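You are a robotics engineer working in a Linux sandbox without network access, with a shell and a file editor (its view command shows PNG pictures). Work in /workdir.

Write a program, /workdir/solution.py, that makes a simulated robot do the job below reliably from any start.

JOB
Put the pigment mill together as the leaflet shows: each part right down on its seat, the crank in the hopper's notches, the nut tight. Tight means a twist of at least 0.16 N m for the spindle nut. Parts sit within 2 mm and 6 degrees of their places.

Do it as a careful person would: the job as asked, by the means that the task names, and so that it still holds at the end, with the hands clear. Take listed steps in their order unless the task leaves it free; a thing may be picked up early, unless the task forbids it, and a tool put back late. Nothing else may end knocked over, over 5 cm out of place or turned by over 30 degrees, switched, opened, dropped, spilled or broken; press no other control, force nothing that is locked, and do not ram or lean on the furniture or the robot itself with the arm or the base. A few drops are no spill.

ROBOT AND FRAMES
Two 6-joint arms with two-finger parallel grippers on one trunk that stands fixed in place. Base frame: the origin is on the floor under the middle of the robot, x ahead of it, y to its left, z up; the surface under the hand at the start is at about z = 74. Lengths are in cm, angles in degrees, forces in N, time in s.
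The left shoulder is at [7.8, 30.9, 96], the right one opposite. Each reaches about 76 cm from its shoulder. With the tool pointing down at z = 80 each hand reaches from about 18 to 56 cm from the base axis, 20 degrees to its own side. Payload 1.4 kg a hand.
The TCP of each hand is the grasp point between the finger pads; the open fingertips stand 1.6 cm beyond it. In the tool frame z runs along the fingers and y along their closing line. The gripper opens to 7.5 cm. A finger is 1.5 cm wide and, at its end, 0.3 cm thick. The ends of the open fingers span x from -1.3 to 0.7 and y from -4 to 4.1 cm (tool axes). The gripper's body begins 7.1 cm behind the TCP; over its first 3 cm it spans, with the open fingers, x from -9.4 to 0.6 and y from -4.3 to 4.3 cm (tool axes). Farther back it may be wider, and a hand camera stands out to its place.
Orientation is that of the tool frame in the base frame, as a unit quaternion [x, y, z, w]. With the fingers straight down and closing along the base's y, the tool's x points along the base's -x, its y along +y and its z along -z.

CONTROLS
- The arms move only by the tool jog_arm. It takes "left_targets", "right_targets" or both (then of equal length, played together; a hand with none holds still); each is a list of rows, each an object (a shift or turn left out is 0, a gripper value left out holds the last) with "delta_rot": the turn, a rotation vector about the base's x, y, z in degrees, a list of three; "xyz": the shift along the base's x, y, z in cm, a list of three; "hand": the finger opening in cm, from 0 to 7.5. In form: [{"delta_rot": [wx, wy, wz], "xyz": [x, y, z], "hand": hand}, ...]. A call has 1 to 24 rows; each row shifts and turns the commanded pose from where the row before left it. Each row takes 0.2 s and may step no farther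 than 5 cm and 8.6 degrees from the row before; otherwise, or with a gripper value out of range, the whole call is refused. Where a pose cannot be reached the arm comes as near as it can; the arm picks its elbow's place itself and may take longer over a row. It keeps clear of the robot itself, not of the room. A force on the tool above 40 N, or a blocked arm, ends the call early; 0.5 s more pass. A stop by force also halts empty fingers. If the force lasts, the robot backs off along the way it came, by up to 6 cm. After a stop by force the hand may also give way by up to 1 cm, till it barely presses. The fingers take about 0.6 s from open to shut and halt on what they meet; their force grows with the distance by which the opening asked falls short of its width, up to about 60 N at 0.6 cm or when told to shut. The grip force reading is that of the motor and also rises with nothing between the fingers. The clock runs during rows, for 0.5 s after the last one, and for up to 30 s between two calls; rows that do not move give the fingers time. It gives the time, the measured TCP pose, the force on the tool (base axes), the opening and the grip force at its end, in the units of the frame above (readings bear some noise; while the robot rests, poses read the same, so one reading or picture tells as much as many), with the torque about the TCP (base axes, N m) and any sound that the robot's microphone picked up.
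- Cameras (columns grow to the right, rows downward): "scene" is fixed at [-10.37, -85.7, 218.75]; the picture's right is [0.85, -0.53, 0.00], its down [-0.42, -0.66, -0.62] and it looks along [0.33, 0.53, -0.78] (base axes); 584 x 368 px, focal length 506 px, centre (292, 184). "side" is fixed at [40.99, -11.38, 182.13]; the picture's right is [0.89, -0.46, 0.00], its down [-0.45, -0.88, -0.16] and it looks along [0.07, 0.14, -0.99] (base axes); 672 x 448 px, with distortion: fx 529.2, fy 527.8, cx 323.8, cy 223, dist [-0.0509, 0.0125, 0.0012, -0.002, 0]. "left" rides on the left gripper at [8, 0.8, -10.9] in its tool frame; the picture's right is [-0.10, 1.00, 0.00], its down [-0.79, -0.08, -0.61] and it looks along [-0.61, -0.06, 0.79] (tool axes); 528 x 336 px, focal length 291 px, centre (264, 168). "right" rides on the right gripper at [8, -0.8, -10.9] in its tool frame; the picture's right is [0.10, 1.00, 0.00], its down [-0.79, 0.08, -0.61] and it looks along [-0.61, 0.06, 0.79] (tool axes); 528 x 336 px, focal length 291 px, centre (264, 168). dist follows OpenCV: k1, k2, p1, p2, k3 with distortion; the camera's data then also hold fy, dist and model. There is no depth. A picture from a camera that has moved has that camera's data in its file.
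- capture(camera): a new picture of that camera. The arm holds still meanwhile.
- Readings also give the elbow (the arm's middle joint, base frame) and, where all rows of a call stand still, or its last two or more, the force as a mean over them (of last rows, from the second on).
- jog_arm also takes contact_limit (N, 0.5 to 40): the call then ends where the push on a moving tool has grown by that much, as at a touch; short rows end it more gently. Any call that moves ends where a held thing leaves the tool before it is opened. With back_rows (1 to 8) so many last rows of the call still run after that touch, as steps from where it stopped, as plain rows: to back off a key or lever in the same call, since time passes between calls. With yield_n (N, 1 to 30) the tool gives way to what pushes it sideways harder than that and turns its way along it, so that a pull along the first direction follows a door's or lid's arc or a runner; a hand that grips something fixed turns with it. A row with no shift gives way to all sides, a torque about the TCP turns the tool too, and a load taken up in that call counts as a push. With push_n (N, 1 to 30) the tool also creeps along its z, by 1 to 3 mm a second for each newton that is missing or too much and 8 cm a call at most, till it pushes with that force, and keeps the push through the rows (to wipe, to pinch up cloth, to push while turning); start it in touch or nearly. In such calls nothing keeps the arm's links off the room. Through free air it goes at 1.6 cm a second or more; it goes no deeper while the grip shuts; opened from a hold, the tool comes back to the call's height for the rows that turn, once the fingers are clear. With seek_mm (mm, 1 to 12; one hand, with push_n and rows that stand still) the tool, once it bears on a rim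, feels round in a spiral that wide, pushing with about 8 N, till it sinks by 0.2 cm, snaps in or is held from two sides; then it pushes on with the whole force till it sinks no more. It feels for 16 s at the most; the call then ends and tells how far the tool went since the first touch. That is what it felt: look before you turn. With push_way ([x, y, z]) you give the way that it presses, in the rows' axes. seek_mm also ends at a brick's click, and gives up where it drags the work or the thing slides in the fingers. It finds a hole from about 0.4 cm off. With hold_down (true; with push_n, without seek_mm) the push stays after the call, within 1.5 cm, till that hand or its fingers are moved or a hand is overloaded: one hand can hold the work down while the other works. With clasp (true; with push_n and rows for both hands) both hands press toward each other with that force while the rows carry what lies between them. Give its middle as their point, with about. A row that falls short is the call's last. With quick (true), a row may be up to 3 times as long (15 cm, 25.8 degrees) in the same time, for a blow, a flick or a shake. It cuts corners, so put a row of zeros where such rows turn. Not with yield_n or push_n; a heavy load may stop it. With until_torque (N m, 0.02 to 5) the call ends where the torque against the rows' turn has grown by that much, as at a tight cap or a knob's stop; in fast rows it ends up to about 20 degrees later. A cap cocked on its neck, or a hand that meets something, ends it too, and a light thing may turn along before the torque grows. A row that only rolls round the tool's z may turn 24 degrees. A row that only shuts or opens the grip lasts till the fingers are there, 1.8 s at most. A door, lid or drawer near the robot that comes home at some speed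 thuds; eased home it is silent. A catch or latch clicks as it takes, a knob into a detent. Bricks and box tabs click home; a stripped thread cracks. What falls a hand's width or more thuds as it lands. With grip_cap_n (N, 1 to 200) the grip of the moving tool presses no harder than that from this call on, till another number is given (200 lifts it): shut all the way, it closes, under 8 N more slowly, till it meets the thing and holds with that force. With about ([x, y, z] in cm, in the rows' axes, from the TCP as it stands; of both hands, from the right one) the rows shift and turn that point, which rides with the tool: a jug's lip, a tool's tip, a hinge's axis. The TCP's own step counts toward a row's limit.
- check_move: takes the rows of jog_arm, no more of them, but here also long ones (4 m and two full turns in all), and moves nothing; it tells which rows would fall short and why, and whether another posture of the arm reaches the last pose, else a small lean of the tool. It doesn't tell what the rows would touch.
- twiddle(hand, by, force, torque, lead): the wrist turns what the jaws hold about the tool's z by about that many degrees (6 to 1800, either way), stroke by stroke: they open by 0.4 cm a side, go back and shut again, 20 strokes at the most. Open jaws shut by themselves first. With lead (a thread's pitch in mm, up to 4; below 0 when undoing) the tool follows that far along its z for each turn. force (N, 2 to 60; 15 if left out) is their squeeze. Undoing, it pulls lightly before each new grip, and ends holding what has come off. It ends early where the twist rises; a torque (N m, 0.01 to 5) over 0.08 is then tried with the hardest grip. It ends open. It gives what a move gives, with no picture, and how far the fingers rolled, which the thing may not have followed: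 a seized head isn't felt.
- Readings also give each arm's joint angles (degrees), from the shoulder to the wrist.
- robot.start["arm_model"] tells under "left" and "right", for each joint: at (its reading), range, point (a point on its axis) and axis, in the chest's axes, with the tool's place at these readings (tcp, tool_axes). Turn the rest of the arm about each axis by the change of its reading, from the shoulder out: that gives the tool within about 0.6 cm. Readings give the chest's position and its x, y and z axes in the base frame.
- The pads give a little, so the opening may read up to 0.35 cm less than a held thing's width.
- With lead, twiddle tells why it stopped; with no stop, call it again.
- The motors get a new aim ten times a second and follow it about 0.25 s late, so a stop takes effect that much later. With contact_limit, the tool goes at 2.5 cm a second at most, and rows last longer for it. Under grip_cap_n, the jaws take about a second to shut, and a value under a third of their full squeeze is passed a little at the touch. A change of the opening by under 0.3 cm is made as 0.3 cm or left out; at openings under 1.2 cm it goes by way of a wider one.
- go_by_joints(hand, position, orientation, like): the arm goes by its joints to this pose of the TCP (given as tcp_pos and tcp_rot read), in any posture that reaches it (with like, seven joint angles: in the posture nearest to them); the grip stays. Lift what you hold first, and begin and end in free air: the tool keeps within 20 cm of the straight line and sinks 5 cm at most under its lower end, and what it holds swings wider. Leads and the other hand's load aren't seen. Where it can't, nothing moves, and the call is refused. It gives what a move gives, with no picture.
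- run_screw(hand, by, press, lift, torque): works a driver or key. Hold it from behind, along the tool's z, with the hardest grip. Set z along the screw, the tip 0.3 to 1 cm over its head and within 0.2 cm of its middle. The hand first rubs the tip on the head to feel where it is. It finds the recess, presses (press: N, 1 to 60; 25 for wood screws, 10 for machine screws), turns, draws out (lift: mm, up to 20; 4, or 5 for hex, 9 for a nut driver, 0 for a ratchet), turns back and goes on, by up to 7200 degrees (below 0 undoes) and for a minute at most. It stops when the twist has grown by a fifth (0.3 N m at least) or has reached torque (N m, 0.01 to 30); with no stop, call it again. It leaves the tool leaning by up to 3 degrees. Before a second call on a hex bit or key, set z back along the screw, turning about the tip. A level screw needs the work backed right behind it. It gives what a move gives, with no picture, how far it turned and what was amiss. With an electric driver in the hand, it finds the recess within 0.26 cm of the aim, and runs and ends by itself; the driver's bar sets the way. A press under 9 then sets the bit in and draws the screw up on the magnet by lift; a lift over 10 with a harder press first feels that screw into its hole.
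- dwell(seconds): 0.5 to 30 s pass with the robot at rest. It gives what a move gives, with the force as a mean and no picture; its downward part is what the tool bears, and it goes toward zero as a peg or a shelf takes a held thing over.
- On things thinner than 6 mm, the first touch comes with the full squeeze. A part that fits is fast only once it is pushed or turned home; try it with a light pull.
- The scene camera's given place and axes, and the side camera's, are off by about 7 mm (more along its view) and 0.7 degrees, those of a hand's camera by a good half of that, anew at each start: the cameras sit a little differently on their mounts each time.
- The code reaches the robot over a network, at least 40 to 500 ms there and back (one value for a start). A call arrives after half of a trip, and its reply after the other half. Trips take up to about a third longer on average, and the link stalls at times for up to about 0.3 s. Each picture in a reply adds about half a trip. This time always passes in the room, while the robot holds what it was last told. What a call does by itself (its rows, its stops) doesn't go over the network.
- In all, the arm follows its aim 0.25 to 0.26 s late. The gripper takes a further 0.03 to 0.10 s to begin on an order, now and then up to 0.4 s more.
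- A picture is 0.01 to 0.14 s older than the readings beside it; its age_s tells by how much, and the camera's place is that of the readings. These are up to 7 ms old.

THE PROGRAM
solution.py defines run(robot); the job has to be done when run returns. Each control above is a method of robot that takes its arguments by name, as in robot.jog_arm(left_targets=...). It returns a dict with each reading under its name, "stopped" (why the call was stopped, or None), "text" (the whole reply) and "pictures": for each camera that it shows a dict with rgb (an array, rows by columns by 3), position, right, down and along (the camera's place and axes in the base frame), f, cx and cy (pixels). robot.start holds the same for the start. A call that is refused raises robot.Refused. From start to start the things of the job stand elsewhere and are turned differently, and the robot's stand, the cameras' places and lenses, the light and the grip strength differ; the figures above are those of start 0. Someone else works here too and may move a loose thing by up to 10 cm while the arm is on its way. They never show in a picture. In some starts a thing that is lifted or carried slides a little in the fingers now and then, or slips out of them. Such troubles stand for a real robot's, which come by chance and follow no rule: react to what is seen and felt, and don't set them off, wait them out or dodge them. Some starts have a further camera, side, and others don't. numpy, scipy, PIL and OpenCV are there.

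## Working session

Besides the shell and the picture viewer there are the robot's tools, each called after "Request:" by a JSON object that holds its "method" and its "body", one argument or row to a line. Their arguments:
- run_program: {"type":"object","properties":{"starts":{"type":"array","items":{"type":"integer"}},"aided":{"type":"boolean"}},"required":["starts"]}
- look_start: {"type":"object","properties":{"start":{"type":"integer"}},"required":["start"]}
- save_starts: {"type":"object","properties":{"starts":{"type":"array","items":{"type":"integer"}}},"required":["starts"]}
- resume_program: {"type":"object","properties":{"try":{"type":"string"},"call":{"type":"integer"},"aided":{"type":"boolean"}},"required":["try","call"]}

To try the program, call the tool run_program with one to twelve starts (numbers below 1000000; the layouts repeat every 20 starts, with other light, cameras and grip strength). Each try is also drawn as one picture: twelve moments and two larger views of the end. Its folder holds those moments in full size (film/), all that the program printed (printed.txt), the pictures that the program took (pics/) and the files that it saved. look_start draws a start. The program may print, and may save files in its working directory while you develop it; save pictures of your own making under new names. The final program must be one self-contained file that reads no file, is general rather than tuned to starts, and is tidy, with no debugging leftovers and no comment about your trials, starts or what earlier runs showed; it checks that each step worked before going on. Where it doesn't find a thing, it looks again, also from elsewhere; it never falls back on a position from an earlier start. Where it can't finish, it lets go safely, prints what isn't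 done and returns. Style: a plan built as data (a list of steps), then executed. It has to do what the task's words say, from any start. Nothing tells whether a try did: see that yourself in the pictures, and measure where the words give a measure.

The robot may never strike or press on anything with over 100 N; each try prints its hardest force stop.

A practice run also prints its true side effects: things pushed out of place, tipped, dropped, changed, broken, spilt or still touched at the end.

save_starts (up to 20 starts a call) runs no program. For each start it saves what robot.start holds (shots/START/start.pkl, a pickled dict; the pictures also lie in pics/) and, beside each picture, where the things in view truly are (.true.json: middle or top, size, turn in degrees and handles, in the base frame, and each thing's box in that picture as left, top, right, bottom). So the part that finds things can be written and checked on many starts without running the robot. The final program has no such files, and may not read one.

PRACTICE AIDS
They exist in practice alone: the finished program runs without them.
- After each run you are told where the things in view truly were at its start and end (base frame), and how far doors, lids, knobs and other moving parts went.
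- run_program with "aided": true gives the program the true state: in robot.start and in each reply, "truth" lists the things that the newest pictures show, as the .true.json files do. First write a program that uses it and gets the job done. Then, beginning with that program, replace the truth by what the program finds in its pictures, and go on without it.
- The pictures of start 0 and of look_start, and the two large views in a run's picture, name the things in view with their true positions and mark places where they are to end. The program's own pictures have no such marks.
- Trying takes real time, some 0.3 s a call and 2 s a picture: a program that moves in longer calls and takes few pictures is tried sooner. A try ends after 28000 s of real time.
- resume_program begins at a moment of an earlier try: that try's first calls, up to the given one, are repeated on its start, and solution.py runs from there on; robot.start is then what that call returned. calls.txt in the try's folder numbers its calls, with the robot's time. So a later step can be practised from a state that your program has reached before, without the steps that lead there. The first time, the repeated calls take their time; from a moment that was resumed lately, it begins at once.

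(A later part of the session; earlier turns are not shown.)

```bash
cd /workdir/dev/src; cat c_vision.py d_world.py g_plan.py
```

```text
# ---------------------------------------------------------------- pictures

@dataclass
class Fit:
    """A shape's pose in the camera, what the edges tell about it, and how well they agree."""
    pose: np.ndarray
    information: np.ndarray = None
    pull: np.ndarray = None
    score: float = 0.0
    samples: int = 0
    surprise: float = 0.0          # squared distance from the expected pose, in standard deviations


class Picture:
    LAST_ROW = 268                 # the gripper's rail fills the picture from here down

    def __init__(self, data):
        self.rgb = data["rgb"].astype(np.float32)
        self.f, self.centre = data["f"], np.array([data["cx"], data["cy"]]) - 0.5
        self.height, self.width = self.rgb.shape[:2]
        self.edge_maps = None

    def project(self, P):
        return self.centre + self.f * P[..., :2] / np.maximum(P[..., 2:], 0.5)

    def shows(self, uv):
        return (uv > 3).all(-1) & (uv < (self.width - 4, self.LAST_ROW)).all(-1)

    def sample(self, uv):
        uv = uv.astype(np.float32)
        return cv2.remap(self.rgb, uv[..., 0], uv[..., 1], cv2.INTER_LINEAR, borderMode=cv2.BORDER_REPLICATE)

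    def marks(self, T, E):
        """Pixels and normals of edge samples, and how the pixels move with a twist of the shape."""
        P = apply(T, E[:, :3])
        uv = self.project(P)
        slope = np.concatenate([np.tile(self.f * np.eye(2), (len(P), 1, 1)), (self.centre - uv)[..., None]], 2)
        slope = slope / np.maximum(P[:, 2], 0.5)[:, None, None] @ T[:3, :3]
        tangent = (slope @ E[:, 3:, None])[..., 0]
        normal = tangent[:, ::-1] * (-1, 1) / (np.linalg.norm(tangent, axis=1, keepdims=True) + 1e-9)
        return uv, normal, np.concatenate([slope, np.cross(E[:, None, :3], slope) * DEG], 2)

    def nearest_edges(self, uv, normal, reach):
        """Offset to the best edge along each normal, and a weight for its strength."""
        offsets = np.arange(-2 * reach - 2, 2 * reach + 2.01, 0.5)
        across, along = uv[:, None] + offsets[:, None] * normal[:, None], normal[:, None, ::-1] * (1, -1)
        profile = sum(self.sample(across + k * along) for k in (-1.3, 0, 1.3)) / 3
        rise = 2 * np.linalg.norm(gaussian_filter1d(profile, 1.3, axis=1, order=1), axis=2)
        strength = rise / (rise + 0.08 * (gaussian_filter1d(profile.mean(2), 3, axis=1) + 30))
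        peak = np.zeros(rise.shape, bool)
        peak[:, 2:-2] = (rise[:, 2:-2] >= rise[:, 1:-3]) & (rise[:, 2:-2] > rise[:, 3:-1])
        merit = peak * strength ** 2 * np.exp(-0.5 * (offsets / reach) ** 2)
        i, k = np.arange(len(uv)), merit.argmax(1).clip(1, len(offsets) - 2)
        a, b, c = rise[i, k - 1], rise[i, k], rise[i, k + 1]
        offset = offsets[k] + 0.25 * np.clip((a - c) / np.minimum(a - 2 * b + c, -1e-6), -1, 1)
        return offset, np.clip((strength[i, k] - 0.2) / 0.35, 0, 1) * (merit[i, k] > 0) * self.shows(uv)

    def edge_map(self, uv, normal):
        """How much blurred edge with the given normal there is at the pixels."""
        if self.edge_maps is None:
            smooth = cv2.GaussianBlur(self.rgb, (0, 0), 0.8)
            gx, gy = cv2.Sobel(smooth, -1, 1, 0) / 8, cv2.Sobel(smooth, -1, 0, 1) / 8
            xx, xy, yy = (gx * gx).sum(2), (gx * gy).sum(2), (gy * gy).sum(2)
            rise, angle = np.sqrt(xx + yy), 0.5 * np.arctan2(2 * xy, xx - yy)
            strength = (rise / (rise + 0.06 * (cv2.GaussianBlur(smooth.mean(2), (0, 0), 1.5) + 30))) ** 2
            maps = np.array([strength * (np.cos(angle - k * math.pi / 12) ** 2) ** 6 for k in range(12)])
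            self.edge_maps = np.array([cv2.GaussianBlur(m, (0, 0), 2.0) - 0.7 * cv2.GaussianBlur(m, (0, 0), 5.0)
                                       for m in maps])
        way = np.rint(np.arctan2(normal[:, 1], normal[:, 0]) * 12 / math.pi).astype(int) % 12
        u, v = np.rint(uv[..., 0]).astype(int), np.rint(uv[..., 1]).astype(int)
        return self.edge_maps[way, v.clip(0, self.height - 1), u.clip(0, self.width - 1)] * self.shows(uv)

    def guesses(self, T, E, doubt):
        """Twists, drawn from the doubt about pose T, that bring the edges near ones in the picture."""
        uv, normal, motion = self.marks(T, E[::1 + len(E) // 90])
        blur = np.einsum("nai,ij,naj->n", motion, doubt, motion).mean() ** 0.5
        if blur < 1.0:
            return [np.zeros(6)]
        rng = np.random.default_rng(0)

        def draw(spread, count):
            values, axes = np.linalg.eigh(spread)
            return rng.normal(size=(count, 6)) * np.sqrt(np.maximum(values, 0)) @ axes.T

        def merit(twists):
            return self.edge_map(uv + np.einsum("nai,ki->kna", motion, twists), normal).mean(1)

        def distinct(twists, count):
            twists, chosen = twists[np.argsort(-merit(twists))[:400]], []
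            while len(twists) and len(chosen) < count:
                chosen.append(twists[0])
                apart = twists - twists[0]
                twists = twists[np.einsum("ki,ij,kj->k", apart, metric, apart) > 2.5 ** 2]
            return chosen

        metric = np.einsum("nai,naj->ij", motion, motion) / len(uv)
        near = np.linalg.solve(np.eye(6) + doubt @ metric / 1.5 ** 2, doubt)
        found = distinct(draw(2 * doubt, int(np.clip(150 * blur ** 1.5, 400, 12000))), 10)
        for _ in range(2):
            found = distinct(np.vstack([z + draw(near, 150) for z in found]), 6)
        return [np.zeros(6)] + found[:4]

    def refine(self, T, edges_at, doubt, start, reaches):
        """Robust least squares of the edge offsets, held to pose T by the doubt about it."""
        z = start
        for i, reach in enumerate(reaches):
            if i % 4 == 0:
                E = edges_at(T @ twist(z))
            if len(E) < 8:
                return Fit(T)
            seen = T @ twist(z)
            uv, normal, motion = self.marks(seen, E)
            offset, strength = self.nearest_edges(uv, normal, reach)
            A = (normal[:, None] @ motion)[:, 0]
            weight = strength / (1 + (2 * offset / reach) ** 2) / (0.6 * reach) ** 2
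            information, pull = A.T @ (A * weight[:, None]), A.T @ (weight * offset)
            last, z = z, np.linalg.solve(np.eye(6) + doubt @ information, doubt @ (pull + information @ z))
        agreement = strength * np.exp(-(offset / 0.8) ** 2)
        surprise = last @ np.linalg.solve(doubt + 1e-5 * np.eye(6), last)
        return Fit(seen, information, pull, (agreement.sum() - 0.25 * surprise) / (len(E) + 10), len(E), surprise)

    def fit(self, T, edges_at, doubt):
        E = edges_at(T)
        if len(E) < 8:
            return Fit(T)
        tries = [self.refine(T, lambda _: E, doubt, z, (2.5, 2, 1.5, 1.2)) for z in self.guesses(T, E, doubt)]
        best = max(tries, key=lambda fit: fit.score)
        return self.refine(T, edges_at, doubt, twist_of(inv(T) @ best.pose), (1.5, 1.5, 1.2, 1, 1, 1, 1))

    def yaw_merit(self, T, E):
        """How many of the edge samples that move with the shape's yaw lie on edges in the picture."""
        if len(E) < 8:
            return 0.0
        uv, normal, motion = self.marks(T, E)
        offset, strength = self.nearest_edges(uv, normal, 1.2)
        return (strength ** 2 * np.exp(-offset ** 2)) @ (abs((normal[:, None] @ motion)[:, 0, 5]) > 0.08)

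    def colour_match(self, model, poses):
        """For poses of a part in the camera: how well its top shows the part's colour (0 to 1)."""
        def colours(points):
            P = np.einsum("kij,nj->kni", poses[:, :3, :3], points[:, :3]) + poses[:, None, :3, 3]
            c = np.log(self.sample(self.project(P)) + 8)
            return np.stack([c.mean(2), c[..., 0] - c[..., 1], c[..., 2] - c[..., 1]], 2)

        contrast = colours(model.spots) - np.median(colours(model.surround), axis=1)[:, None]
        tolerance = np.array([0.25, 0.08, 0.08]) + np.array([0.35, 0.25, 0.25]) * np.abs(model.colour)
        return np.exp(-0.5 * (((contrast - model.colour) / tolerance) ** 2).sum(2)).mean(1)

    def candidates(self, model, camera, rest):
        """Poses at the height of the pose `rest` where the colours fit the part."""
        uv = np.mgrid[4:self.width - 4:3, 4:self.LAST_ROW:3].reshape(2, -1).T
        rays = np.c_[(uv - self.centre) / self.f, np.ones(len(uv))] @ camera[:3, :3].T
        rays = rays[rays[:, 2] < -0.2]
        places = camera[:3, 3] + rays * ((rest[2, 3] - camera[2, 3]) / rays[:, 2:])
        places = places[(np.linalg.norm(places - camera[:3, 3], axis=1) < 55) & (places[:, 0] < FARTHEST_X)]
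        if not len(places):
            return []
        yaws = range(0, 360, 10) if model.symmetry == 360 else [0]
        poses = np.concatenate([np.tile(upright((0, 0, 0), yaw) @ rest, (len(places), 1, 1)) for yaw in yaws])
        poses[:, :3, 3] = np.tile(places, (len(yaws), 1))
        match = np.concatenate([self.colour_match(model, inv(camera) @ T) for T in np.split(poses, len(yaws))])
        found = []
        while match.max() > 0.3 and len(found) < 5:
            found.append(poses[match.argmax()])
            match[np.linalg.norm(poses[:, :3, 3] - found[-1][:3, 3], axis=1) < 2.5] = 0
        if model.symmetry == 360:
            found += [T @ upright((1.0, 0, 0), 180) for T in found]
        return found


# ---------------------------------------------------------------- what is known of the world

def adjoint(T):
    """Maps a twist in the frame T to one in base axes, about the base's origin."""
    A = np.zeros((6, 6))
    A[:3, :3] = A[3:, 3:] = T[:3, :3]
    A[:3, 3:] = np.cross(T[:3, 3], T[:3, :3], axis=0) * DEG
    return A


def at_point(twists, point):
    """Twists about the base's origin (columns) as shifts of a point and turns."""
    return np.vstack([twists[:3] + np.cross(twists[3:] * DEG, point, axis=0), twists[3:]])


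class Frame:
    """A pose relative to a parent frame; six entries of the filter's state are its errors, in the parent's axes."""

    def __init__(self, world, parent, local, spread):
        self.world, self.parent, self.local = world, parent, local
        self.slots = world.enlist(self, np.zeros(6))
        self.loosen(spread)

    def pose(self):
        return self.parent.pose() @ self.local if self.parent else self.local

    def axes(self):
        """Maps a twist in its own axes to one in its parent's."""
        return adjoint(pose(R=self.local[:3, :3]))

    def jacobian(self):
        J = self.parent.jacobian() if self.parent else np.zeros((6, len(self.world.doubt)))
        J[:, self.slots] += adjoint(self.pose()) @ self.axes().T
        return J

    def correct(self, errors):
        self.local = moved(self.local, errors)

    def loosen(self, spread):
        """Adds doubt, given along and about its own axes."""
        self.world.doubt[np.ix_(self.slots, self.slots)] += self.axes() * np.square(spread) @ self.axes().T

    def put(self, parent, T, spread):
        """Forget all about this frame: it is near pose T."""
        self.parent, self.local = parent, inv(parent.pose()) @ T
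        self.world.doubt[self.slots] = self.world.doubt[:, self.slots] = 0
        self.loosen(spread)

    def hand_over(self, parent, spread):
        """From now on this frame moves with another parent."""
        relative = self.world.sensitivity(self, parent)
        self.parent, self.local = parent, inv(parent.pose()) @ self.pose()
        change = np.eye(len(self.world.doubt))
        change[self.slots] = self.axes() @ relative
        self.world.doubt = change @ self.world.doubt @ change.T
        self.loosen(spread)


class Part(Frame):
    def __init__(self, world, model):
        super().__init__(world, None, np.eye(4), np.zeros(6))
        self.model, self.name, self.shape, self.known = model, model.name, model.shape, False


class Arm:
    """The tool frame: the pose that the motors report, corrected by errors of the joints."""
    OFFSET = np.array([1.2, 1.2, 1.2, 3.0, 3.0, 3.0])    # fixed for a run
    PLAY = np.array([0.2, 0.25, 0.25, 0.5, 0.5, 0.5])    # changes with posture and load

    def __init__(self, world, name, start):
        self.world, self.name = world, name
        model, chest = start["arm_model"][name], pose(start["chest position"], np.array(start["chest axes"]).T)
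        self.joints = [i for i, axis in enumerate(model["axis"]) if norm(axis) > 0.5]
        self.zero, self.range = (np.array(model[key], float)[self.joints] for key in ("at", "range"))
        self.points = apply(chest, model["point"])[self.joints]
        self.axes = [chest[:3, :3] @ model["axis"][i] / norm(model["axis"][i]) for i in self.joints]
        self.tool = chest @ pose(model["tcp"], squared_up(np.array(model["tool_axes"]).T))
        self.errors = np.zeros(12)
        self.slots = world.enlist(self, np.r_[self.OFFSET, self.PLAY])
        self.angles = self.zero
        self.read(start)
        data = start["pictures"][name]
        lens = pose(data["position"], squared_up(np.array([data["right"], data["down"], data["along"]]).T))
        self.camera = Frame(world, self, inv(self.reported) @ lens, (0.3, 0.3, 0.5, 0.4, 0.4, 0.4))

    def read(self, reply):
        name = self.name
        angles = np.array(reply[name + "_joint angles"], float)[self.joints]
        self.travel, self.angles = norm(angles - self.angles), angles
        self.reported = pose(reply[name + "_tcp_pos"], Rotation.from_quat(reply[name + "_tcp_rot"]).as_matrix())
        self.opening = reply[name + "_grip_width"]
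        self.force, self.torque = np.array(reply[name + "_wrist_force"]), np.array(reply[name + "_wrist_torque"])
        self.shape, self.cache = hand_shape(self.opening), None
        if self.travel > 0.15:
            self.forget_play(math.exp(-0.01 - self.travel / 80))

    def forget_play(self, kept):
        play, doubt = self.slots[6:], self.world.doubt
        doubt[play] *= kept
        doubt[:, play] *= kept
        doubt[play, play] += (1 - kept ** 2) * self.PLAY ** 2
        self.correct(np.r_[np.zeros(6), (kept - 1) * self.errors[6:]])

    def give_way(self):
        """The joints may have yielded to a load."""
        self.world.doubt[self.slots[6:], self.slots[6:]] += 2 * self.PLAY ** 2

    def forward(self, angles):
        """The tool's pose at these joint angles, and its twists (about the origin) for each joint."""
        T, points, axes = np.eye(4), [], []
        for point, axis, angle in zip(self.points, self.axes, angles - self.zero):
            points.append(apply(T, point))
            axes.append(T[:3, :3] @ axis)
            R = turn(axis * angle)
            T = T @ pose(point - R @ point, R)
        return T @ self.tool, np.c_[np.cross(points, axes) * DEG, axes].T

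    def solve(self, target, margin=4.0, start=None):
        """Joint readings at which the tool truly has the target pose; None if out of reach."""
        target, errors = target @ inv(self.state()[2]), self.errors[:6] + self.errors[6:]
        limits = self.range + (margin, -margin)
        limits[2, 0] += 3 * margin          # the elbow is never stretched out
        angles, scale = self.angles if start is None else start, np.array([1, 1, 1, 0.3, 0.3, 0.3])
        for _ in range(25):
            T, J = self.forward(angles + errors)
            miss, J = between(T, target) * scale, at_point(J, T[:3, 3]) * scale[:, None]
            if norm(miss) < 0.003:
                return angles
            step = np.linalg.solve(J.T @ J + 1e-4 * np.eye(6), J.T @ miss)
            angles = np.clip(angles + step * min(1, 25 / np.abs(step).max()), *limits.T)
        return None

    def state(self):
        if self.cache is None:
            T, J = self.forward(self.angles + self.errors[:6] + self.errors[6:])
            rounding = inv(self.forward(self.angles)[0]) @ self.reported
            self.cache = T @ rounding, J, rounding
        return self.cache

    def pose(self):
        return self.state()[0]

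    def jacobian(self):
        J = np.zeros((6, len(self.world.doubt)))
        J[:, self.slots] = np.tile(self.state()[1], 2)
        return J

    def correct(self, errors):
        self.errors, self.cache = self.errors + errors, None


class World:
    """An error-state Kalman filter over both arms, their cameras, the board and the parts."""
    FINE, ROUGH = (0.015, 0.015, 0.015, 0.15, 0.15, 0.15), (0.3, 0.3, 0.3, 5, 5, 15)     # trust in a fit

    def __init__(self, start):
        self.members, self.doubt = [], np.zeros((0, 0))
        self.arms = [Arm(self, name, start) for name in ("left", "right")]
        self.board = Frame(self, None, pose((0, 0, TABLE_Z + 1)), (0, 0, 1.5, 0, 0, 0))
        self.parts = {model.name: Part(self, model) for model in (MILL, BEDSTONE, RUNNER, HOPPER, CRANK, NUT)}

    def read(self, reply):
        for arm in self.arms:
            arm.read(reply)

    def enlist(self, member, spread):
        self.members.append(member)
        self.doubt = block_diag(self.doubt, np.diag(np.square(spread)))
        return np.arange(len(self.doubt) - len(spread), len(self.doubt))

    def sensitivity(self, frame, other):
        """How the frame's pose relative to the other one, in its own axes, depends on the state."""
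        return adjoint(inv(frame.pose())) @ (frame.jacobian() - other.jacobian())

    def doubt_between(self, frame, other):
        H = self.sensitivity(frame, other)
        return H @ self.doubt @ H.T

    def hidden(self, P, eye, but):
        """Which of the points (base frame) lie behind a hand or a known part."""
        hidden = np.zeros(len(P), bool)
        for thing in self.arms + [part for part in self.parts.values() if part.known]:
            if thing not in but:
                back = inv(thing.pose())
                hidden |= thing.shape.hides(apply(back, P), apply(back, eye), 0.12 if thing in self.arms else 0.04)
        return hidden

    def stacked(self, thing):
        """A part with all that sits on it."""
        above = [part for part in self.parts.values() if part.parent is thing and thing not in self.arms]
        return [thing] + [member for part in above for member in self.stacked(part)]

    def visible_edges(self, thing, camera, picture):
        """A function from the thing's pose in the camera to its edge samples in plain sight."""
        lens, members = camera.pose(), self.stacked(thing)
        shapes = [(member.shape, inv(member.pose()) @ thing.pose()) for member in members]

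        def edges_at(T):
            eye = inv(T)[:3, 3]
            E = np.vstack([placed(inv(into), shape.outline(apply(into, eye))) for shape, into in shapes])
            P = apply(T, E[:, :3])
            E = E[picture.shows(picture.project(P)) & (P[:, 2] > 3)]
            for shape, into in shapes if thing not in self.arms else ():
                E = E[~shape.hides(apply(into, E[:, :3]), apply(into, eye), -0.04)]
            return E[~self.hidden(apply(lens @ T, E[:, :3]), lens[:3, 3], members)]

        return edges_at

    def fit(self, thing, camera, picture, extra=np.zeros(6)):
        return picture.fit(inv(camera.pose()) @ thing.pose(), self.visible_edges(thing, camera, picture),
                           self.doubt_between(thing, camera) + np.diag(np.square(extra)))

    def absorb(self, thing, camera, fit, error=FINE):
        damping = np.linalg.inv(np.eye(6) + fit.information * np.square(error))
        information, pull, total = damping @ fit.information, damping @ fit.pull, np.zeros(len(self.doubt))
        for _ in range(3):
            H = self.sensitivity(thing, camera)
            gain = self.doubt @ H.T @ np.linalg.inv(np.eye(6) + information @ H @ self.doubt @ H.T)
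            miss = twist_of(inv(thing.pose()) @ camera.pose() @ fit.pose)
            step = gain @ (pull + information @ (miss + H @ total)) - total
            total += step
            for member in self.members:
                member.correct(step[member.slots])
        self.doubt -= gain @ information @ H @ self.doubt
        self.doubt = (self.doubt + self.doubt.T) / 2

    def centre(self, part, base):
        """Takes in that a part is on the axis of another."""
        T = inv(base.pose()) @ part.pose()
        T[:2, 3] = 0
        self.absorb(part, base, Fit(T, np.diag([2e3, 2e3, 0, 0, 0, 0]), np.zeros(6)))

    def line_up(self, part, camera, picture):
        """While the camera's place is vague, takes no more from a part than roughly where it is."""
        if np.trace(self.doubt_between(part, camera)[:3, :3]) > 0.6 ** 2:
            fit = self.fit(part, camera, picture, (0, 0, 0, 0, 0, 6))
            if fit.score > GOOD_FIT:
                self.absorb(part, camera, fit, self.ROUGH)

    def check_yaw(self, part, camera, picture):
        """Tries a round part at all its yaws, in case it was first seen from too far to tell."""
        local, symmetry, doubt = part.local, part.model.symmetry, (0, 0, 0, 0, 0, 6)

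        def score(yaw):
            part.local = local @ upright((0, 0, 0), yaw)
            return self.fit(part, camera, picture, doubt).score + 0.015 * (yaw == 0)

        if 0 < symmetry < 360:
            part.local = local @ upright((0, 0, 0), max(range(-symmetry // 2, symmetry // 2, 15), key=score))
            part.loosen(doubt)

    def sharpen_yaw(self, part, camera, picture):
        """Sets a part's yaw by edges that are too short to count in a fit, like the sides of notches."""
        yaws, edges_at = np.arange(-15, 15.1, 1.5), self.visible_edges(part, camera, picture)
        poses = [inv(camera.pose()) @ part.pose() @ upright((0, 0, 0), yaw) for yaw in yaws]
        merits = np.array([picture.yaw_merit(T, edges_at(T)) for T in poses])
        best = yaws[merits.argmax()]
        if abs(best) > 2 and merits.max() > 1.4 * merits[abs(yaws - best) > 4].max():
            part.local = part.local @ upright((0, 0, 0), best)
            part.loosen((0, 0, 0, 0, 0, 2))
            self.track(part, camera, picture)

    def track(self, thing, camera, picture, slacks=(), arm=None):
        """Corrects the state by the thing's edges. It may be off by one of the slacks: the arm's fault, if given.

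        Returns True if it is there, False if it is not, None if the picture cannot tell.
        """
        fit = self.fit(thing, camera, picture)
        for slack in slacks if fit.samples >= ENOUGH_EDGE else ():
            shifted = self.fit(thing, camera, picture, slack)
            if shifted.score > max(fit.score + 0.06, GOOD_FIND) and shifted.surprise < 16:
                fit = shifted
                if arm:
                    arm.give_way()
                else:
                    thing.loosen(slack)
            if fit.score > GOOD_FIND:
                break
        if fit.score > GOOD_FIT:
            self.absorb(thing, camera, fit)
            return True
        return False if fit.samples >= ENOUGH_EDGE else None

    def search(self, part, camera, picture):
        """Looks for a part anywhere on or beside the board. If it is not in the picture, nothing changes."""
        model, before = part.model, (part.parent, part.local, self.doubt.copy())
        on_rests = model is CRANK
        rest = self.board.pose() @ upright((0, 0, 0.5 * on_rests), yaw_of(part.pose()))
        flat = (1.0, 1.0, 0.5, 1.5, 1.5, 8) if on_rests else (0.6, 0.6, 0.02, 0.15, 0.15, 8)

        def attempt(T, spread):
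            part.put(self.board, T, spread)
            fit = self.fit(part, camera, picture)
            return fit.score * picture.colour_match(model, fit.pose[None])[0] ** 0.2, T, spread, fit

        def best_of(tries):
            return max(tries, key=lambda result: result[0], default=(0,))

        def settled(spread):
            best = best_of(attempt(T, spread) for T in candidates)
            if best[0] > 0.2 and model.symmetry:
                yaws = range(-model.symmetry // 2, model.symmetry // 2, 15) if model.symmetry < 360 else [0]
                best = best_of(attempt(best[1] @ upright((0, 0, 0), yaw), spread) for yaw in yaws)
                yaw = yaw_of(inv(best[1]) @ camera.pose() @ best[3].pose)
                best = attempt(best[1] @ upright((0, 0, 0), yaw), spread)
            return best

        candidates = picture.candidates(model, camera.pose(), rest)
        best = settled(flat)
        if best[0] < GOOD_FIND and before[0] is not None:
            best = settled((1.0, 1.0, 0.8, 10, 10, 8))
        if best[0] < GOOD_FIND:
            part.parent, part.local, self.doubt = before
            return False
        part.put(self.board, best[1], best[2])
        self.absorb(part, camera, best[3])
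        part.known = True
        return True



# ---------------------------------------------------------------- the plan

PLAN = [
    ("find the parts", Job.survey),
    ("seat the bedstone on the square boss", Job.stack, BEDSTONE),
    ("lay the runner stone on the bedstone", Job.stack, RUNNER),
    ("seat the hopper on the runner's square", Job.stack, HOPPER),
    ("lay the crank in the hopper's notches", Job.stack, CRANK),
    ("screw the nut onto the spindle", Job.screw_nut, 0.17),
    ("turn the crank as the leaflet shows it", Job.straighten_crank),
    ("tighten the nut", Job.screw_nut, 0),
    ("check that all parts sit right", Job.inspect),
]


def run(robot):
    job, to_do = Job(robot), list(PLAN)
    try:
        while to_do:
            _, action, *arguments = to_do[0]
            action(job, *arguments)
            to_do.pop(0)
        print("The mill is put together.")
    except (Trouble, robot.Refused) as trouble:
        print(f"Stopped: {trouble}. Not done: {'; '.join(step[0] for step in to_do)}.")
    job.withdraw()
```

```bash
cd /workdir/dev; cat src/y_debug.py; cat k1.py k2.py mv.py mk.sh mkd.sh; ls /workdir /workdir/tries 2>/dev/null | head -80
```

```text
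# ================================================================ development hooks
import pickle, time, sys
np.set_printoptions(suppress=True, precision=2, linewidth=220)
LOG = []
DBG = dict(n=0, calls=0, truth=None, t=0.0, snap=True)


def draw(world, arm, pic, scale=2):
    im = cv2.resize((255 * (pic.rgb / 255) ** .7).astype(np.uint8), None, fx=scale, fy=scale, interpolation=cv2.INTER_CUBIC)
    for t in [arm] + [p for p in world.parts.values() if p.known and not isinstance(p.parent, Part)]:
        T = inv(arm.camera.pose()) @ t.pose()
        E = world.visible_edges(t, arm.camera, pic)(T)
        if len(E) < 2:
            continue
        uv, n, _ = pic.marks(T, E)
        off, w = pic.nearest_edges(uv, n, 1)
        for p, o, ww in zip(uv, off, w):
            cv2.circle(im, tuple(int(x) for x in np.round(((p + .5) * scale - .5) * 16)), int(7 * scale), (0, 255, 0) if ww > .2 and abs(o) < .8 else (255, 0, 0), -1, cv2.LINE_AA, 4)
    return im


class Spy:
    def __init__(self, robot):
        self.robot, self.start, self.Refused = robot, robot.start, robot.Refused

    def __getattr__(self, name):
        f = getattr(self.robot, name)

        def call(**kw):
            r = f(**kw)
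            DBG['calls'] += 1
            DBG['t'] = r.get('time_s', DBG['t'])
            DBG['last'] = r
            LOG.append((name, kw, {k: ({c: {a: b for a, b in d.items() if a != 'rgb'} for c, d in v.items()} if k == 'pictures' else v) for k, v in r.items()}))
            if r.get('truth'):
                DBG['truth'] = r.get('truth')
            if r.get('stopped'):
                say('   STOPPED', r['stopped'][:90])
            for l in r['text'].splitlines():
                if 'sound' in l.lower() or 'heard' in l.lower():
                    say('   SOUND', l)
            return r
        return call


def say(*a):
    with open('dbg.txt', 'a') as f:
        print(f"[{DBG['calls']:4d} {DBG['t']:6.1f}]", *a, file=f)


def print(*a, **k):
    import builtins
    builtins.print(*a, **k)
    if 'file' not in k:
        say('PRINT', *a)


def truth_of(name):
    for t in DBG['truth'] or []:
        if t['name'] == name:
            return f"TRUE {t['centre']} yaw {t['yaw']} tilt {t['tilt']} foot {t['foot_top_z'][0]}"
    return ''


def debug_rel(job, part, hand):
    T = job.on_mill(part)
    say(f"   {part.name} rel {T[:3, 3]} yaw {yaw_of(part.pose()):.1f} (mill {yaw_of(job.mill.pose()):.1f}) tilt {turn_of(leaning(T))[:2]}",
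        truth_of(part.name), 'F', hand.arm.force, 'w', hand.arm.opening)


def after(cls, name):
    def deco(post):
        f = getattr(cls, name)

        def g(self, *a, **k):
            DBG['caller_' + name] = sys._getframe(1).f_code.co_name
            r = f(self, *a, **k)
            post(self, r, *a, **k)
            return r
        setattr(cls, name, g)
    return deco


NOTES = []


@after(Hand, 'picture')
def _(self, r):
    DBG['pic'] = r
    NOTES.clear()


SCORES = []


@after(World, 'fit')
def _(self, r, thing, *a):
    SCORES.append((DBG['caller_fit'], r.score))


@after(World, 'track')
def _(self, r, thing, *a):
    sc = [s for c, s in SCORES if c == 'track']
    SCORES.clear()
    if r is not None or sc[0]:
        NOTES.append(f"{thing.name[:4]} {'/'.join('%.2f' % s for i, s in enumerate(sc) if i == 0 or s > sc[0] + .06 or i > 1)}{'' if r else '!' if r is False else '?'}")


@after(World, 'sharpen_yaw')
def _(self, r, part, *a):
    NOTES.append(f"y{yaw_of(part.pose()):.0f}")


@after(World, 'check_yaw')
def _(self, r, part, *a):
    NOTES.append(f"Y:{part.name[:4]} {yaw_of(part.pose()):.0f}")


@after(World, 'search')
def _(self, r, part, *a):
    best = max([s for c, s in SCORES if c == 'attempt'], default=0)
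    SCORES.clear()
    NOTES.append(f"S:{part.name[:4]} {best:.2f}" + (f"@{part.pose()[:3, 3].round(1)} y{yaw_of(part.pose()):.0f} t{tilt_of(part.pose()):.0f}" if r else ''))


@after(Job, 'look')
def _(job, r, hand, *a, **k):
    tag = DBG['caller_look'].strip('<>').replace('close_in', 'approach')
    say(DBG['n'], hand.name, tag, ' '.join(NOTES))
    if DBG['snap'] and (tag != 'regrip_nut' or DBG['n'] % 5 == 0):
        cv2.imwrite(f"v{DBG['n']:03d}_{hand.name[0]}_{tag}.jpg", draw(job.world, hand.arm, DBG['pic'])[..., ::-1], [1, 88])
    DBG['n'] += 1


@after(Job, 'snug')
def _(job, r, hand, idle):
    say('SNUG', r, 'idle', idle)


@after(Job, 'observe')
def _(job, r, hand, fitting):
    debug_rel(job, job.part(fitting.model), hand)


@after(Job, 'sink')
def _(job, r, hand, part, *a, **k):
    say('    sink', round(job.height(part), 2), 'behind', round(r, 2), job.on_mill(part)[:2, 3], hand.arm.force)


@after(Job, 'plan_grasp')
def _(job, r, fitting):
    say('PLAN', fitting.model.name, r[0].name, np.array(r[1:]), truth_of(fitting.model.name))


@after(Job, 'swing')
def _(job, r, hand, *a, **k):
    tr = {t['name'][:4]: t['yaw'] for t in DBG['truth'] or [] if t['name'] in ('spindle nut', 'crank', 'mill base')}
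    say('    swing hd', round(hand.heading(), 1), 'z', round(job.height(job.part(NUT)), 3), 'F', hand.arm.force, 'T', hand.arm.torque, 'w', hand.arm.opening, DBG['last'][hand.name + '_finger_force'], tr)


def save_state(job, name):
    w = job.world
    st = dict(doubt=w.doubt, board=w.board.local, crank_yaw=job.crank_yaw, calls=DBG['calls'], lead=[h.aim for h in job.hands],
              arms=[(a.errors, a.camera.local, a.angles) for a in w.arms], worker=job.hands.index(job.worker) if job.worker else None, source=job.source,
              parts={n: (p.local, p.known, w.members.index(p.parent) if p.parent else None) for n, p in w.parts.items()}, start=dict(job.hands[0].robot.start))
    pickle.dump(st, open(f'state_{name}.pkl', 'wb'))
    say('SAVED', name)


def load_state(robot):
    st = pickle.loads(STATE)
    robot.start = st['start']
    job = Job(robot)
    w = job.world
    w.board.local, job.crank_yaw, job.source = st['board'], st['crank_yaw'], st.get('source')
    job.worker = None if st.get('worker') is None else job.hands[st['worker']]
    for a, h, (e, c, q), lead in zip(w.arms, job.hands, st['arms'], st['lead']):
        a.errors, a.camera.local, a.angles, a.cache, h.aim = e, c, q, None, lead
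    for n, (T, known, parent) in st['parts'].items():
        p = w.parts[n]
        p.local, p.known, p.parent = T, known, None if parent is None else w.members[parent]
    w.doubt = st['doubt']
    DBG['calls'] = st['calls']
    job.hands[0].jog([{}])
    return job


def logged(i, step):
    def action(job, *a):
        step[1](job, *a)
        if a and isinstance(a[0], Model):
            debug_rel(job, job.part(a[0]), job.hands[0])
        save_state(job, str(i))
    return (step[0], action) + tuple(step[2:])


PLAN[:] = [logged(i, s) for i, s in enumerate(PLAN)]
plain_run = run


def run(robot):
    try:
        plain_run(Spy(robot))
    finally:
        pickle.dump((dict(robot.start), LOG), open('log.pkl', 'wb'))
import glob,re,collections,numpy as np,sys
for d in sorted(glob.glob('/workdir/runs/'+sys.argv[1])):
    L=open(d+'/dbg.txt').read().splitlines(); cur=None; out=collections.defaultdict(list)
    for l in L:
        if 'PLAN' in l: cur=l.split('PLAN ')[1][:4]
        m=re.search(r'sink ([-\d.]+) behind ([\d.]+) \[(.*?)\]',l)
        if m and cur in('beds','copp','cran') :
            top={'beds':5.9,'copp':9.62,'cran':12.3}[cur]
            if float(m[1])<top and float(m[2])>0.1: out[cur].append('%s(%.2f)'%(m[1],np.hypot(*np.array(m[3].split(),float))))
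    print(d[-11:], ' | '.join(k+' '+' '.join(v) for k,v in out.items()))
import pickle,sys,numpy as np,glob
np.set_printoptions(suppress=True, precision=2, linewidth=220)
st,L=pickle.load(open(glob.glob('/workdir/runs/'+sys.argv[1])[0]+'/log.pkl','rb')); h=sys.argv[2]; prev=None
for i in range(int(sys.argv[3])-1,int(sys.argv[4])):
    n,kw,r=L[i]
    if n=='capture': continue
    rows=kw.get(h+'_targets',[]); c=sum((np.array(x.get('xyz',[0,0,0])) for x in rows),np.zeros(3)); p=np.array(r[h+'_tcp_pos']); q=np.delete(np.array(r[h+'_joint angles']),2)
    if prev is not None: print(i+1,'cmd',c,'got',p-prev[0],'dq',q-prev[1],'p',p,'F',np.array(r[h+'_wrist_force']))
    prev=p,q
import sys,glob
from PIL import Image
from mont import mont
d=glob.glob(f'/workdir/runs/{sys.argv[1]}*')[0]; idx=[int(i) for i in sys.argv[2].split(',')]
box=[int(x) for x in sys.argv[5].split(',')] if len(sys.argv)>5 else (0,0,1056,560)
fs=[glob.glob(f'{d}/v{i:03d}_*')[0] for i in idx]
mont([Image.open(f).crop(box) for f in fs],'/workdir/z.png',int(sys.argv[3]) if len(sys.argv)>3 else 2,float(sys.argv[4]) if len(sys.argv)>4 else .8,[f.split('/')[-1] for f in fs])
#!/bin/bash
# usage: mk.sh files...  -> solution.py
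cd /workdir/dev/src; cat "$@" > /workdir/solution.py; cd /workdir; python3 -m py_compile solution.py && wc -l solution.py
#!/bin/bash
# debug build; extra files appended
/workdir/dev/mk.sh a_geom.py b_shapes.py c_vision.py d_world.py e_motion.py f_job.py g_plan.py y_debug.py "$@"
/workdir:
__pycache__
dev
m_left.png
m_right.png
m_scene.png
m_side.png
pics
runs
shots
solution.py
start0
z.png
z2.png
```

```bash
cd /workdir; ls runs | tail -30; d=$(ls -d runs/018*53*); echo $d; grep -n "" $d/dbg.txt | sed -n '1,400p' | grep -n -A140 "PLAN copper" | cut -c1-230 | head -190
```

```text
016_start34
016_start35
016_start36
016_start37
016_start38
016_start39
017_start22
017_start40
017_start41
017_start42
017_start43
017_start44
017_start45
017_start46
017_start47
017_start48
017_start49
017_start50
018_start45
018_start51
018_start52
018_start53
018_start54
018_start55
018_start56
018_start57
018_start58
018_start59
018_start60
018_start61
runs/018_start53
65:65:[ 163  217.2] PLAN copper hopper left [ 17.62  40.   -60.22] TRUE [52.8, 25.5, 77.0] yaw -30.0 tilt 0 foot 75.3
66-66:[ 168  225.3] 40 right watch mill 0.64 beds 0.57 Y:runn -91 runn 0.70 copp 0.68
67-67:[ 174  235.8] 41 left approach Y:copp -30 copp 0.54 y-30
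68-68:[ 181  245.0] 42 left approach copp 0.61 y-31
69-69:[ 186  251.3] 43 left approach copp 0.64 y-31
70-70:[ 192  259.0] 44 left carry copp 0.62 y-31
71-71:[ 197  267.6] 45 left confirm mill 0.65 runn 0.66 cran 0.62 spin 0.63 copp 0.64 y-91
72-72:[ 198  267.6] 46 right confirm mill 0.61 beds 0.49 runn 0.63 copp 0.55/0.68
73-73:[ 198  267.6]    copper hopper rel [-0.66 -0.1  15.85] yaw -92.7 (mill -1.4) tilt [1.5  1.54] TRUE [54.0, -1.8, 92.7] yaw -91.0 tilt 2 foot 90.9 F [-6.2  4.  -3.1] w 5.64
74-74:[ 210  281.8] 47 left confirm mill 0.64 runn 0.67 cran 0.67 spin 0.66 copp 0.63 y-91
75-75:[ 211  281.8] 48 right confirm mill 0.63 beds 0.56 runn 0.66 copp 0.58/0.67
76-76:[ 211  281.8]    copper hopper rel [-0.05  0.14 14.15] yaw -91.7 (mill -1.5) tilt [ 0.   -0.55] TRUE [54.5, -1.7, 91.0] yaw -91.0 tilt 1 foot 89.3 F [ 4.9 -2.1 -1.2] w 5.64
77-77:[ 214  287.3]     sink 13.25 behind 0.09 [-0.26  0.12] [ 0.4 -1.1  0.8]
78-78:[ 216  288.4] 49 left confirm mill 0.61 runn 0.58 cran 0.69 spin 0.63 copp 0.63 y-91
79-79:[ 217  288.4] 50 right confirm mill 0.63 beds 0.56 runn 0.64 copp 0.57/0.65
80-80:[ 217  288.4]    copper hopper rel [-0.2   0.25 13.21] yaw -92.0 (mill -1.5) tilt [0.86 0.28] TRUE [54.3, -1.7, 90.1] yaw -91.0 tilt 1 foot 88.4 F [ 0.5 -0.1  0.5] w 5.64
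81-81:[ 220  294.6]     sink 9.8 behind 0.0 [-0.17  0.27] [0.8 0.  0.2]
82-82:[ 222  295.6] 51 left confirm mill 0.66 beds 0.53 runn 0.64 cran 0.67 spin 0.62 copp 0.61 y-91
83-83:[ 223  295.6] 52 right confirm mill 0.59 beds 0.58 runn 0.50 copp 0.54/0.60
84-84:[ 223  295.6]    copper hopper rel [-0.01  0.67  9.5 ] yaw -90.9 (mill -1.5) tilt [0.87 0.52] TRUE [54.3, -1.7, 86.7] yaw -91.0 tilt 1 foot 84.9 F [-0.3 -0.1  0.7] w 5.64
85-85:[ 230  305.5]     sink 9.28 behind 0.51 [ 0.29 -0.18] [-2.2  1.8  6.6]
86-86:[ 232  306.6] 53 left confirm mill 0.65 beds 0.55 runn 0.60 cran 0.67 spin 0.61 copp 0.54 y-92
87-87:[ 233  306.6] 54 right confirm mill 0.56 beds 0.44 runn 0.49 copp 0.56/0.62
88-88:[ 233  306.6]    copper hopper rel [ 0.23 -0.23  9.41] yaw -91.4 (mill -1.5) tilt [-0.08 -0.25] TRUE [54.6, -2.5, 86.6] yaw -92.0 tilt 0 foot 84.9 F [-4.6  1.8  6.6] w 5.64
89-89:[ 237  313.4]     sink 9.91 behind 0.0 [-0.27  0.05] [ 2.3 -1.2 -0.3]
90-90:[ 238  313.4] 55 left confirm mill 0.66 beds 0.50 runn 0.63 cran 0.66 spin 0.62 copp 0.58 y-93
91-91:[ 239  313.4] 56 right confirm mill 0.58 beds 0.48 runn 0.48 copp 0.54/0.60
92-92:[ 239  313.4]    copper hopper rel [-0.38  0.07  9.72] yaw -92.1 (mill -1.5) tilt [0.49 1.17] TRUE [54.0, -2.2, 86.9] yaw -92.0 tilt 2 foot 85.1 F [ 2.3 -1.2 -0.3] w 5.64
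93-93:[ 245  322.2]     sink 9.3 behind 0.63 [ 0.55 -0.35] [-4.9  2.9  5.8]
94-94:[ 247  323.4] 57 left confirm mill 0.64 beds 0.43 runn 0.64 cran 0.67 spin 0.60 copp 0.55/0.63 y-93
95-95:[ 248  323.4] 58 right confirm mill 0.61 beds 0.50 runn 0.53 copp 0.61
96-96:[ 248  323.4]    copper hopper rel [ 0.29 -0.52  9.58] yaw -92.5 (mill -1.5) tilt [0.8 0.5] TRUE [54.8, -2.6, 86.6] yaw -92.0 tilt 1 foot 84.8 F [-4.1  3.1  5.5] w 5.64
97-97:[ 252  330.0]     sink 9.76 behind 0.0 [-0.07  0.07] [ 1.9 -1.2  0.1]
98-98:[ 254  331.1] 59 left confirm mill 0.68 beds 0.59 runn 0.64 cran 0.70 spin 0.61 copp 0.61 y-91
99-99:[ 255  331.1] 60 right confirm mill 0.60 beds 0.52 runn 0.55 copp 0.55/0.62
100-100:[ 255  331.1]    copper hopper rel [0.11 0.34 9.51] yaw -90.9 (mill -1.5) tilt [-0.2  -0.08] TRUE [54.5, -1.9, 86.6] yaw -91.0 tilt 1 foot 84.9 F [ 2.2 -1.2  0.6] w 5.64
101-101:[ 263  342.1]     sink 9.11 behind 0.32 [ 0.29 -0.24] [-1.2  1.9  7.3]
102-102:[ 265  343.2] 61 left confirm mill 0.63 beds 0.51 runn 0.58 cran 0.67 spin 0.59 copp 0.40/0.60 y-89
103-103:[ 266  343.2] 62 right confirm mill 0.53 beds 0.43 runn 0.25! copp 0.58
104-104:[ 266  343.2]    copper hopper rel [ 0.14 -0.08  9.31] yaw -89.2 (mill -1.5) tilt [2.73 2.29] TRUE [54.7, -2.2, 86.4] yaw -90.0 tilt 3 foot 84.4 F [-1.1  1.3  6.1] w 5.64
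105-105:[ 270  349.8]     sink 9.8 behind 0.0 [-0.17 -0.1 ] [ 0.4  0.5 -1.1]
106-106:[ 272  350.8] 63 left confirm mill 0.61 beds 0.44 runn 0.62 cran 0.70 spin 0.58 copp 0.60 y-89
107-107:[ 273  350.8] 64 right confirm mill 0.57 beds 0.54 runn 0.31! copp 0.56
108-108:[ 273  350.8]    copper hopper rel [-0.33 -0.19  9.63] yaw -89.0 (mill -1.4) tilt [-0.51  0.32] TRUE [54.2, -2.2, 86.7] yaw -89.0 tilt 1 foot 84.9 F [-2.7  1.6 -0.8] w 5.64
109-109:[ 280  361.2]     sink 9.11 behind 0.46 [ 0.15 -0.03] [-4.1  2.2  7.6]
110-110:[ 282  362.3] 65 left confirm mill 0.64 beds 0.49 runn 0.66 cran 0.69 spin 0.57 copp 0.41/0.64 y-95
111-111:[ 283  362.3] 66 right confirm mill 0.52 beds 0.42 runn 0.22! copp 0.61
112-112:[ 283  362.3]    copper hopper rel [ 0.09 -0.01  9.31] yaw -94.7 (mill -1.4) tilt [1.58 1.52] TRUE [54.6, -2.1, 86.3] yaw -95.0 tilt 2 foot 84.5 F [-2.6  2.2  7.2] w 5.64
113-113:[ 287  369.0]     sink 9.75 behind 0.0 [-0.18  0.14] [ 3.  -2.9 -0.2]
114-114:[ 289  370.1] 67 left confirm mill 0.67 beds 0.60 runn 0.68 cran 0.69 spin 0.53 copp 0.62 y-94
115-115:[ 290  370.1] 68 right confirm mill 0.60 beds 0.58 runn 0.50 copp 0.57
116-116:[ 290  370.1]    copper hopper rel [-0.21  0.24  9.47] yaw -94.5 (mill -1.4) tilt [0.27 0.31] TRUE [54.3, -1.8, 86.5] yaw -95.0 tilt 1 foot 84.8 F [ 4.1 -2.1 -0.1] w 5.64
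117-117:[ 297  380.5]     sink 9.26 behind 0.41 [ 0.02 -0.22] [-2.7  0.8  7.3]
118-118:[ 300  382.7] 69 left confirm mill 0.55 beds 0.44 runn 0.49 cran 0.71 spin 0.51 copp 0.56/0.63 y-85
119-119:[ 301  382.7] 70 right confirm mill 0.55 beds 0.44 runn 0.26! copp 0.57
120-120:[ 301  382.7]    copper hopper rel [ 0.04 -0.04  9.35] yaw -85.4 (mill -1.3) tilt [0.31 0.57] TRUE [54.5, -2.1, 86.4] yaw -87.0 tilt 1 foot 84.6 F [-1.9  1.   5.4] w 5.64
121-121:[ 305  389.3]     sink 9.87 behind 0.0 [-0.18  0.06] [ 1.1 -1.3  0.7]
122-122:[ 307  390.4] 71 left confirm mill 0.59 beds 0.48 runn 0.60 cran 0.71 spin 0.55 copp 0.56 y-86
123-123:[ 308  390.4] 72 right confirm mill 0.58 beds 0.42 runn 0.37 copp 0.56
124-124:[ 308  390.4]    copper hopper rel [-0.32 -0.04  9.72] yaw -86.1 (mill -1.4) tilt [0.23 0.89] TRUE [54.2, -2.1, 86.7] yaw -87.0 tilt 1 foot 85.0 F [ 1.  -1.   0.9] w 5.64
125-125:[ 317  402.6]     sink 9.14 behind 0.67 [ 0.46 -0.52] [-3.6  0.6  6.8]
126-126:[ 319  403.7] 73 left confirm mill 0.56 beds 0.38 runn 0.52 cran 0.62 spin 0.51 copp 0.25/0.49 y-103
127-127:[ 320  403.7] 74 right confirm mill 0.59 beds 0.43 runn 0.36 copp 0.45/0.58
128-128:[ 320  403.7]    copper hopper rel [0.29 0.18 9.18] yaw -100.4 (mill -1.4) tilt [8.5  4.18] TRUE [54.8, -2.3, 86.3] yaw -100.0 tilt 10 foot 83.9 F [-3.   1.6  4.8] w 5.64
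129-129:[ 323  409.5]     sink 9.75 behind 0.0 [-0.17  0.1 ] [ 3.  -1.2 -2.6]
130-130:[ 326  411.6] 75 left confirm mill 0.48 beds 0.49 runn 0.42 cran 0.66 spin 0.48 copp 0.34/0.49 y-100
131-131:[ 327  411.6] 76 right confirm mill 0.62 beds 0.47 runn 0.39 copp 0.21/0.52
132-132:[ 327  411.6]    copper hopper rel [-0.22 -0.27  9.82] yaw -99.0 (mill -1.4) tilt [-3.66  1.43] TRUE [54.3, -2.2, 86.7] yaw -97.0 tilt 7 foot 84.6 F [ 2.8 -1.6 -1.7] w 5.61
133-133:[ 335  422.6]     sink 9.23 behind 0.56 [ 0.35 -0.18] [-2.3  0.7  3.5]
134-134:[ 337  423.7] 77 left confirm mill 0.41 beds 0.54 runn 0.38 cran 0.64 spin 0.43 copp 0.35/0.67 y-91
135-135:[ 338  423.7] 78 right confirm mill 0.58 beds 0.46 runn 0.33! copp 0.50/0.59
136-136:[ 338  423.7]    copper hopper rel [0.04 0.01 9.23] yaw -90.5 (mill -1.4) tilt [ 0.39 -0.55] TRUE [54.5, -2.1, 86.3] yaw -91.0 tilt 1 foot 84.6 F [-0.7  0.7  3.6] w 5.61
137-137:[ 341  429.1]     sink 9.97 behind 0.0 [-0.21 -0.  ] [ 3.7 -2.4 -2.8]
138-138:[ 343  430.2] 79 left confirm mill 0.50 beds 0.46 runn 0.50 cran 0.66 spin 0.48 copp 0.69 y-92
139-139:[ 344  430.2] 80 right confirm mill 0.60 beds 0.48 runn 0.35 copp 0.53
140-140:[ 344  430.2]    copper hopper rel [-0.3   0.02  9.81] yaw -91.9 (mill -1.4) tilt [0.43 0.79] TRUE [54.2, -2.1, 86.8] yaw -92.0 tilt 2 foot 85.0 F [ 3.8 -1.8 -3.4] w 5.61
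141-141:[ 352  441.2]     sink 9.24 behind 0.67 [ 0.29 -0.35] [-2.4  1.7  3.3]
142-142:[ 354  442.4] 81 left confirm mill 0.44 beds 0.44 runn 0.49 cran 0.65 copp 0.29/0.63 y-83
143-143:[ 355  442.4] 82 right confirm mill 0.58 beds 0.49 runn 0.36 copp 0.47/0.55
144-144:[ 355  442.4]    copper hopper rel [ 0.11 -0.04  9.3 ] yaw -83.2 (mill -1.4) tilt [1.74 2.93] TRUE [54.6, -2.3, 86.4] yaw -84.0 tilt 4 foot 84.4 F [-2.8  2.6  4.1] w 5.58
145-145:[ 359  449.2]     sink 10.0 behind 0.02 [ 0.05 -0.01] [-1.2  0.6  1. ]
146-146:[ 361  450.3] 83 left confirm mill 0.52 beds 0.45 runn 0.54 cran 0.65 copp 0.66 y-82
147-147:[ 362  450.3] 84 right confirm mill 0.60 beds 0.53 runn 0.37 copp 0.53/0.59
148-148:[ 362  450.3]    copper hopper rel [0.13 0.3  9.75] yaw -81.5 (mill -1.4) tilt [0.37 0.25] TRUE [54.5, -2.1, 87.0] yaw -82.0 tilt 1 foot 85.2 F [-0.9  0.7  0.8] w 5.58
149-149:[ 369  461.3]     sink 9.28 behind 0.54 [ 0.13 -0.  ] [-2.3  2.2  3.1]
150-150:[ 371  462.4] 85 left confirm mill 0.49 beds 0.45 runn 0.57 cran 0.48 spin 0.34! copp 0.68 y-101 S:spin 0.00
151-151:[ 372  462.4] 86 right confirm mill 0.54 beds 0.46 runn 0.21! copp 0.53/0.60
152-152:[ 372  462.4]    copper hopper rel [ 0.15 -0.02  9.29] yaw -101.0 (mill -1.4) tilt [-0.51  0.1 ] TRUE [54.6, -2.2, 86.4] yaw -102.0 tilt 1 foot 84.7 F [-2.4  2.   4.5] w 5.58
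153-153:[ 375  467.9] PRINT Trouble with the copper hopper: the copper hopper does not go down to its seat.
154-154:[ 382  482.9]    STOPPED stopped in row 2 (left hand): the force on the tool passed its limit at 46 N (the readings
155-155:[ 382  482.9] PRINT Trouble with the copper hopper: the left hand was stopped: stopped in row 2 (left hand): the force on the tool passed its limit at 46 N (the readings are from after the stop); the commanded pose is now 
156-156:[ 389  496.0]    STOPPED stopped in row 2 (left hand): the force on the tool passed its limit at 43 N (the readings
157-157:[ 389  496.0] PRINT Trouble with the copper hopper: the left hand was stopped: stopped in row 2 (left hand): the force on the tool passed its limit at 43 N (the readings are from after the stop); the commanded pose is now 
158-158:[ 397  510.2]    STOPPED stopped in row 1 (left hand): the force on the tool passed its limit at 48 N (the readings
159-159:[ 397  510.2] PRINT Trouble with the copper hopper: the left hand was stopped: stopped in row 1 (left hand): the force on the tool passed its limit at 48 N (the readings are from after the stop); the commanded pose is now 
160-160:[ 405  523.7]    STOPPED stopped in row 1 (left hand): the force on the tool passed its limit at 48 N (the readings
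161-161:[ 405  523.7] PRINT Trouble with the copper hopper: the left hand was stopped: stopped in row 1 (left hand): the force on the tool passed its limit at 48 N (the readings are from after the stop); the commanded pose is now 
162-162:[ 411  536.0]    STOPPED stopped in row 2 (left hand): the force on the tool passed its limit at 40 N (the readings
163-163:[ 411  536.0] PRINT Trouble with the copper hopper: the left hand was stopped: stopped in row 2 (left hand): the force on the tool passed its limit at 40 N (the readings are from after the stop); the commanded pose is now 
164-164:[ 419  550.0]    STOPPED stopped in row 1 (left hand): the force on the tool passed its limit at 47 N (the readings
165-165:[ 419  550.0] PRINT Trouble with the copper hopper: the left hand was stopped: stopped in row 1 (left hand): the force on the tool passed its limit at 47 N (the readings are from after the stop); the commanded pose is now 
166-166:[ 419  550.0] PRINT Stopped: gave up on the copper hopper. Not done: seat the hopper on the runner's square; lay the crank in the hopper's notches; screw the nut onto the spindle; turn the crank as the leaflet shows it; ti
167-167:[ 426  562.8]    STOPPED stopped in row 2 (left hand): the force on the tool passed its limit at 40 N (the readings
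168-168:[ 426  562.8] PRINT While withdrawing: the left hand was stopped: stopped in row 2 (left hand): the force on the tool passed its limit at 40 N (the readings are from after the stop); the commanded pose is now the measured 
```

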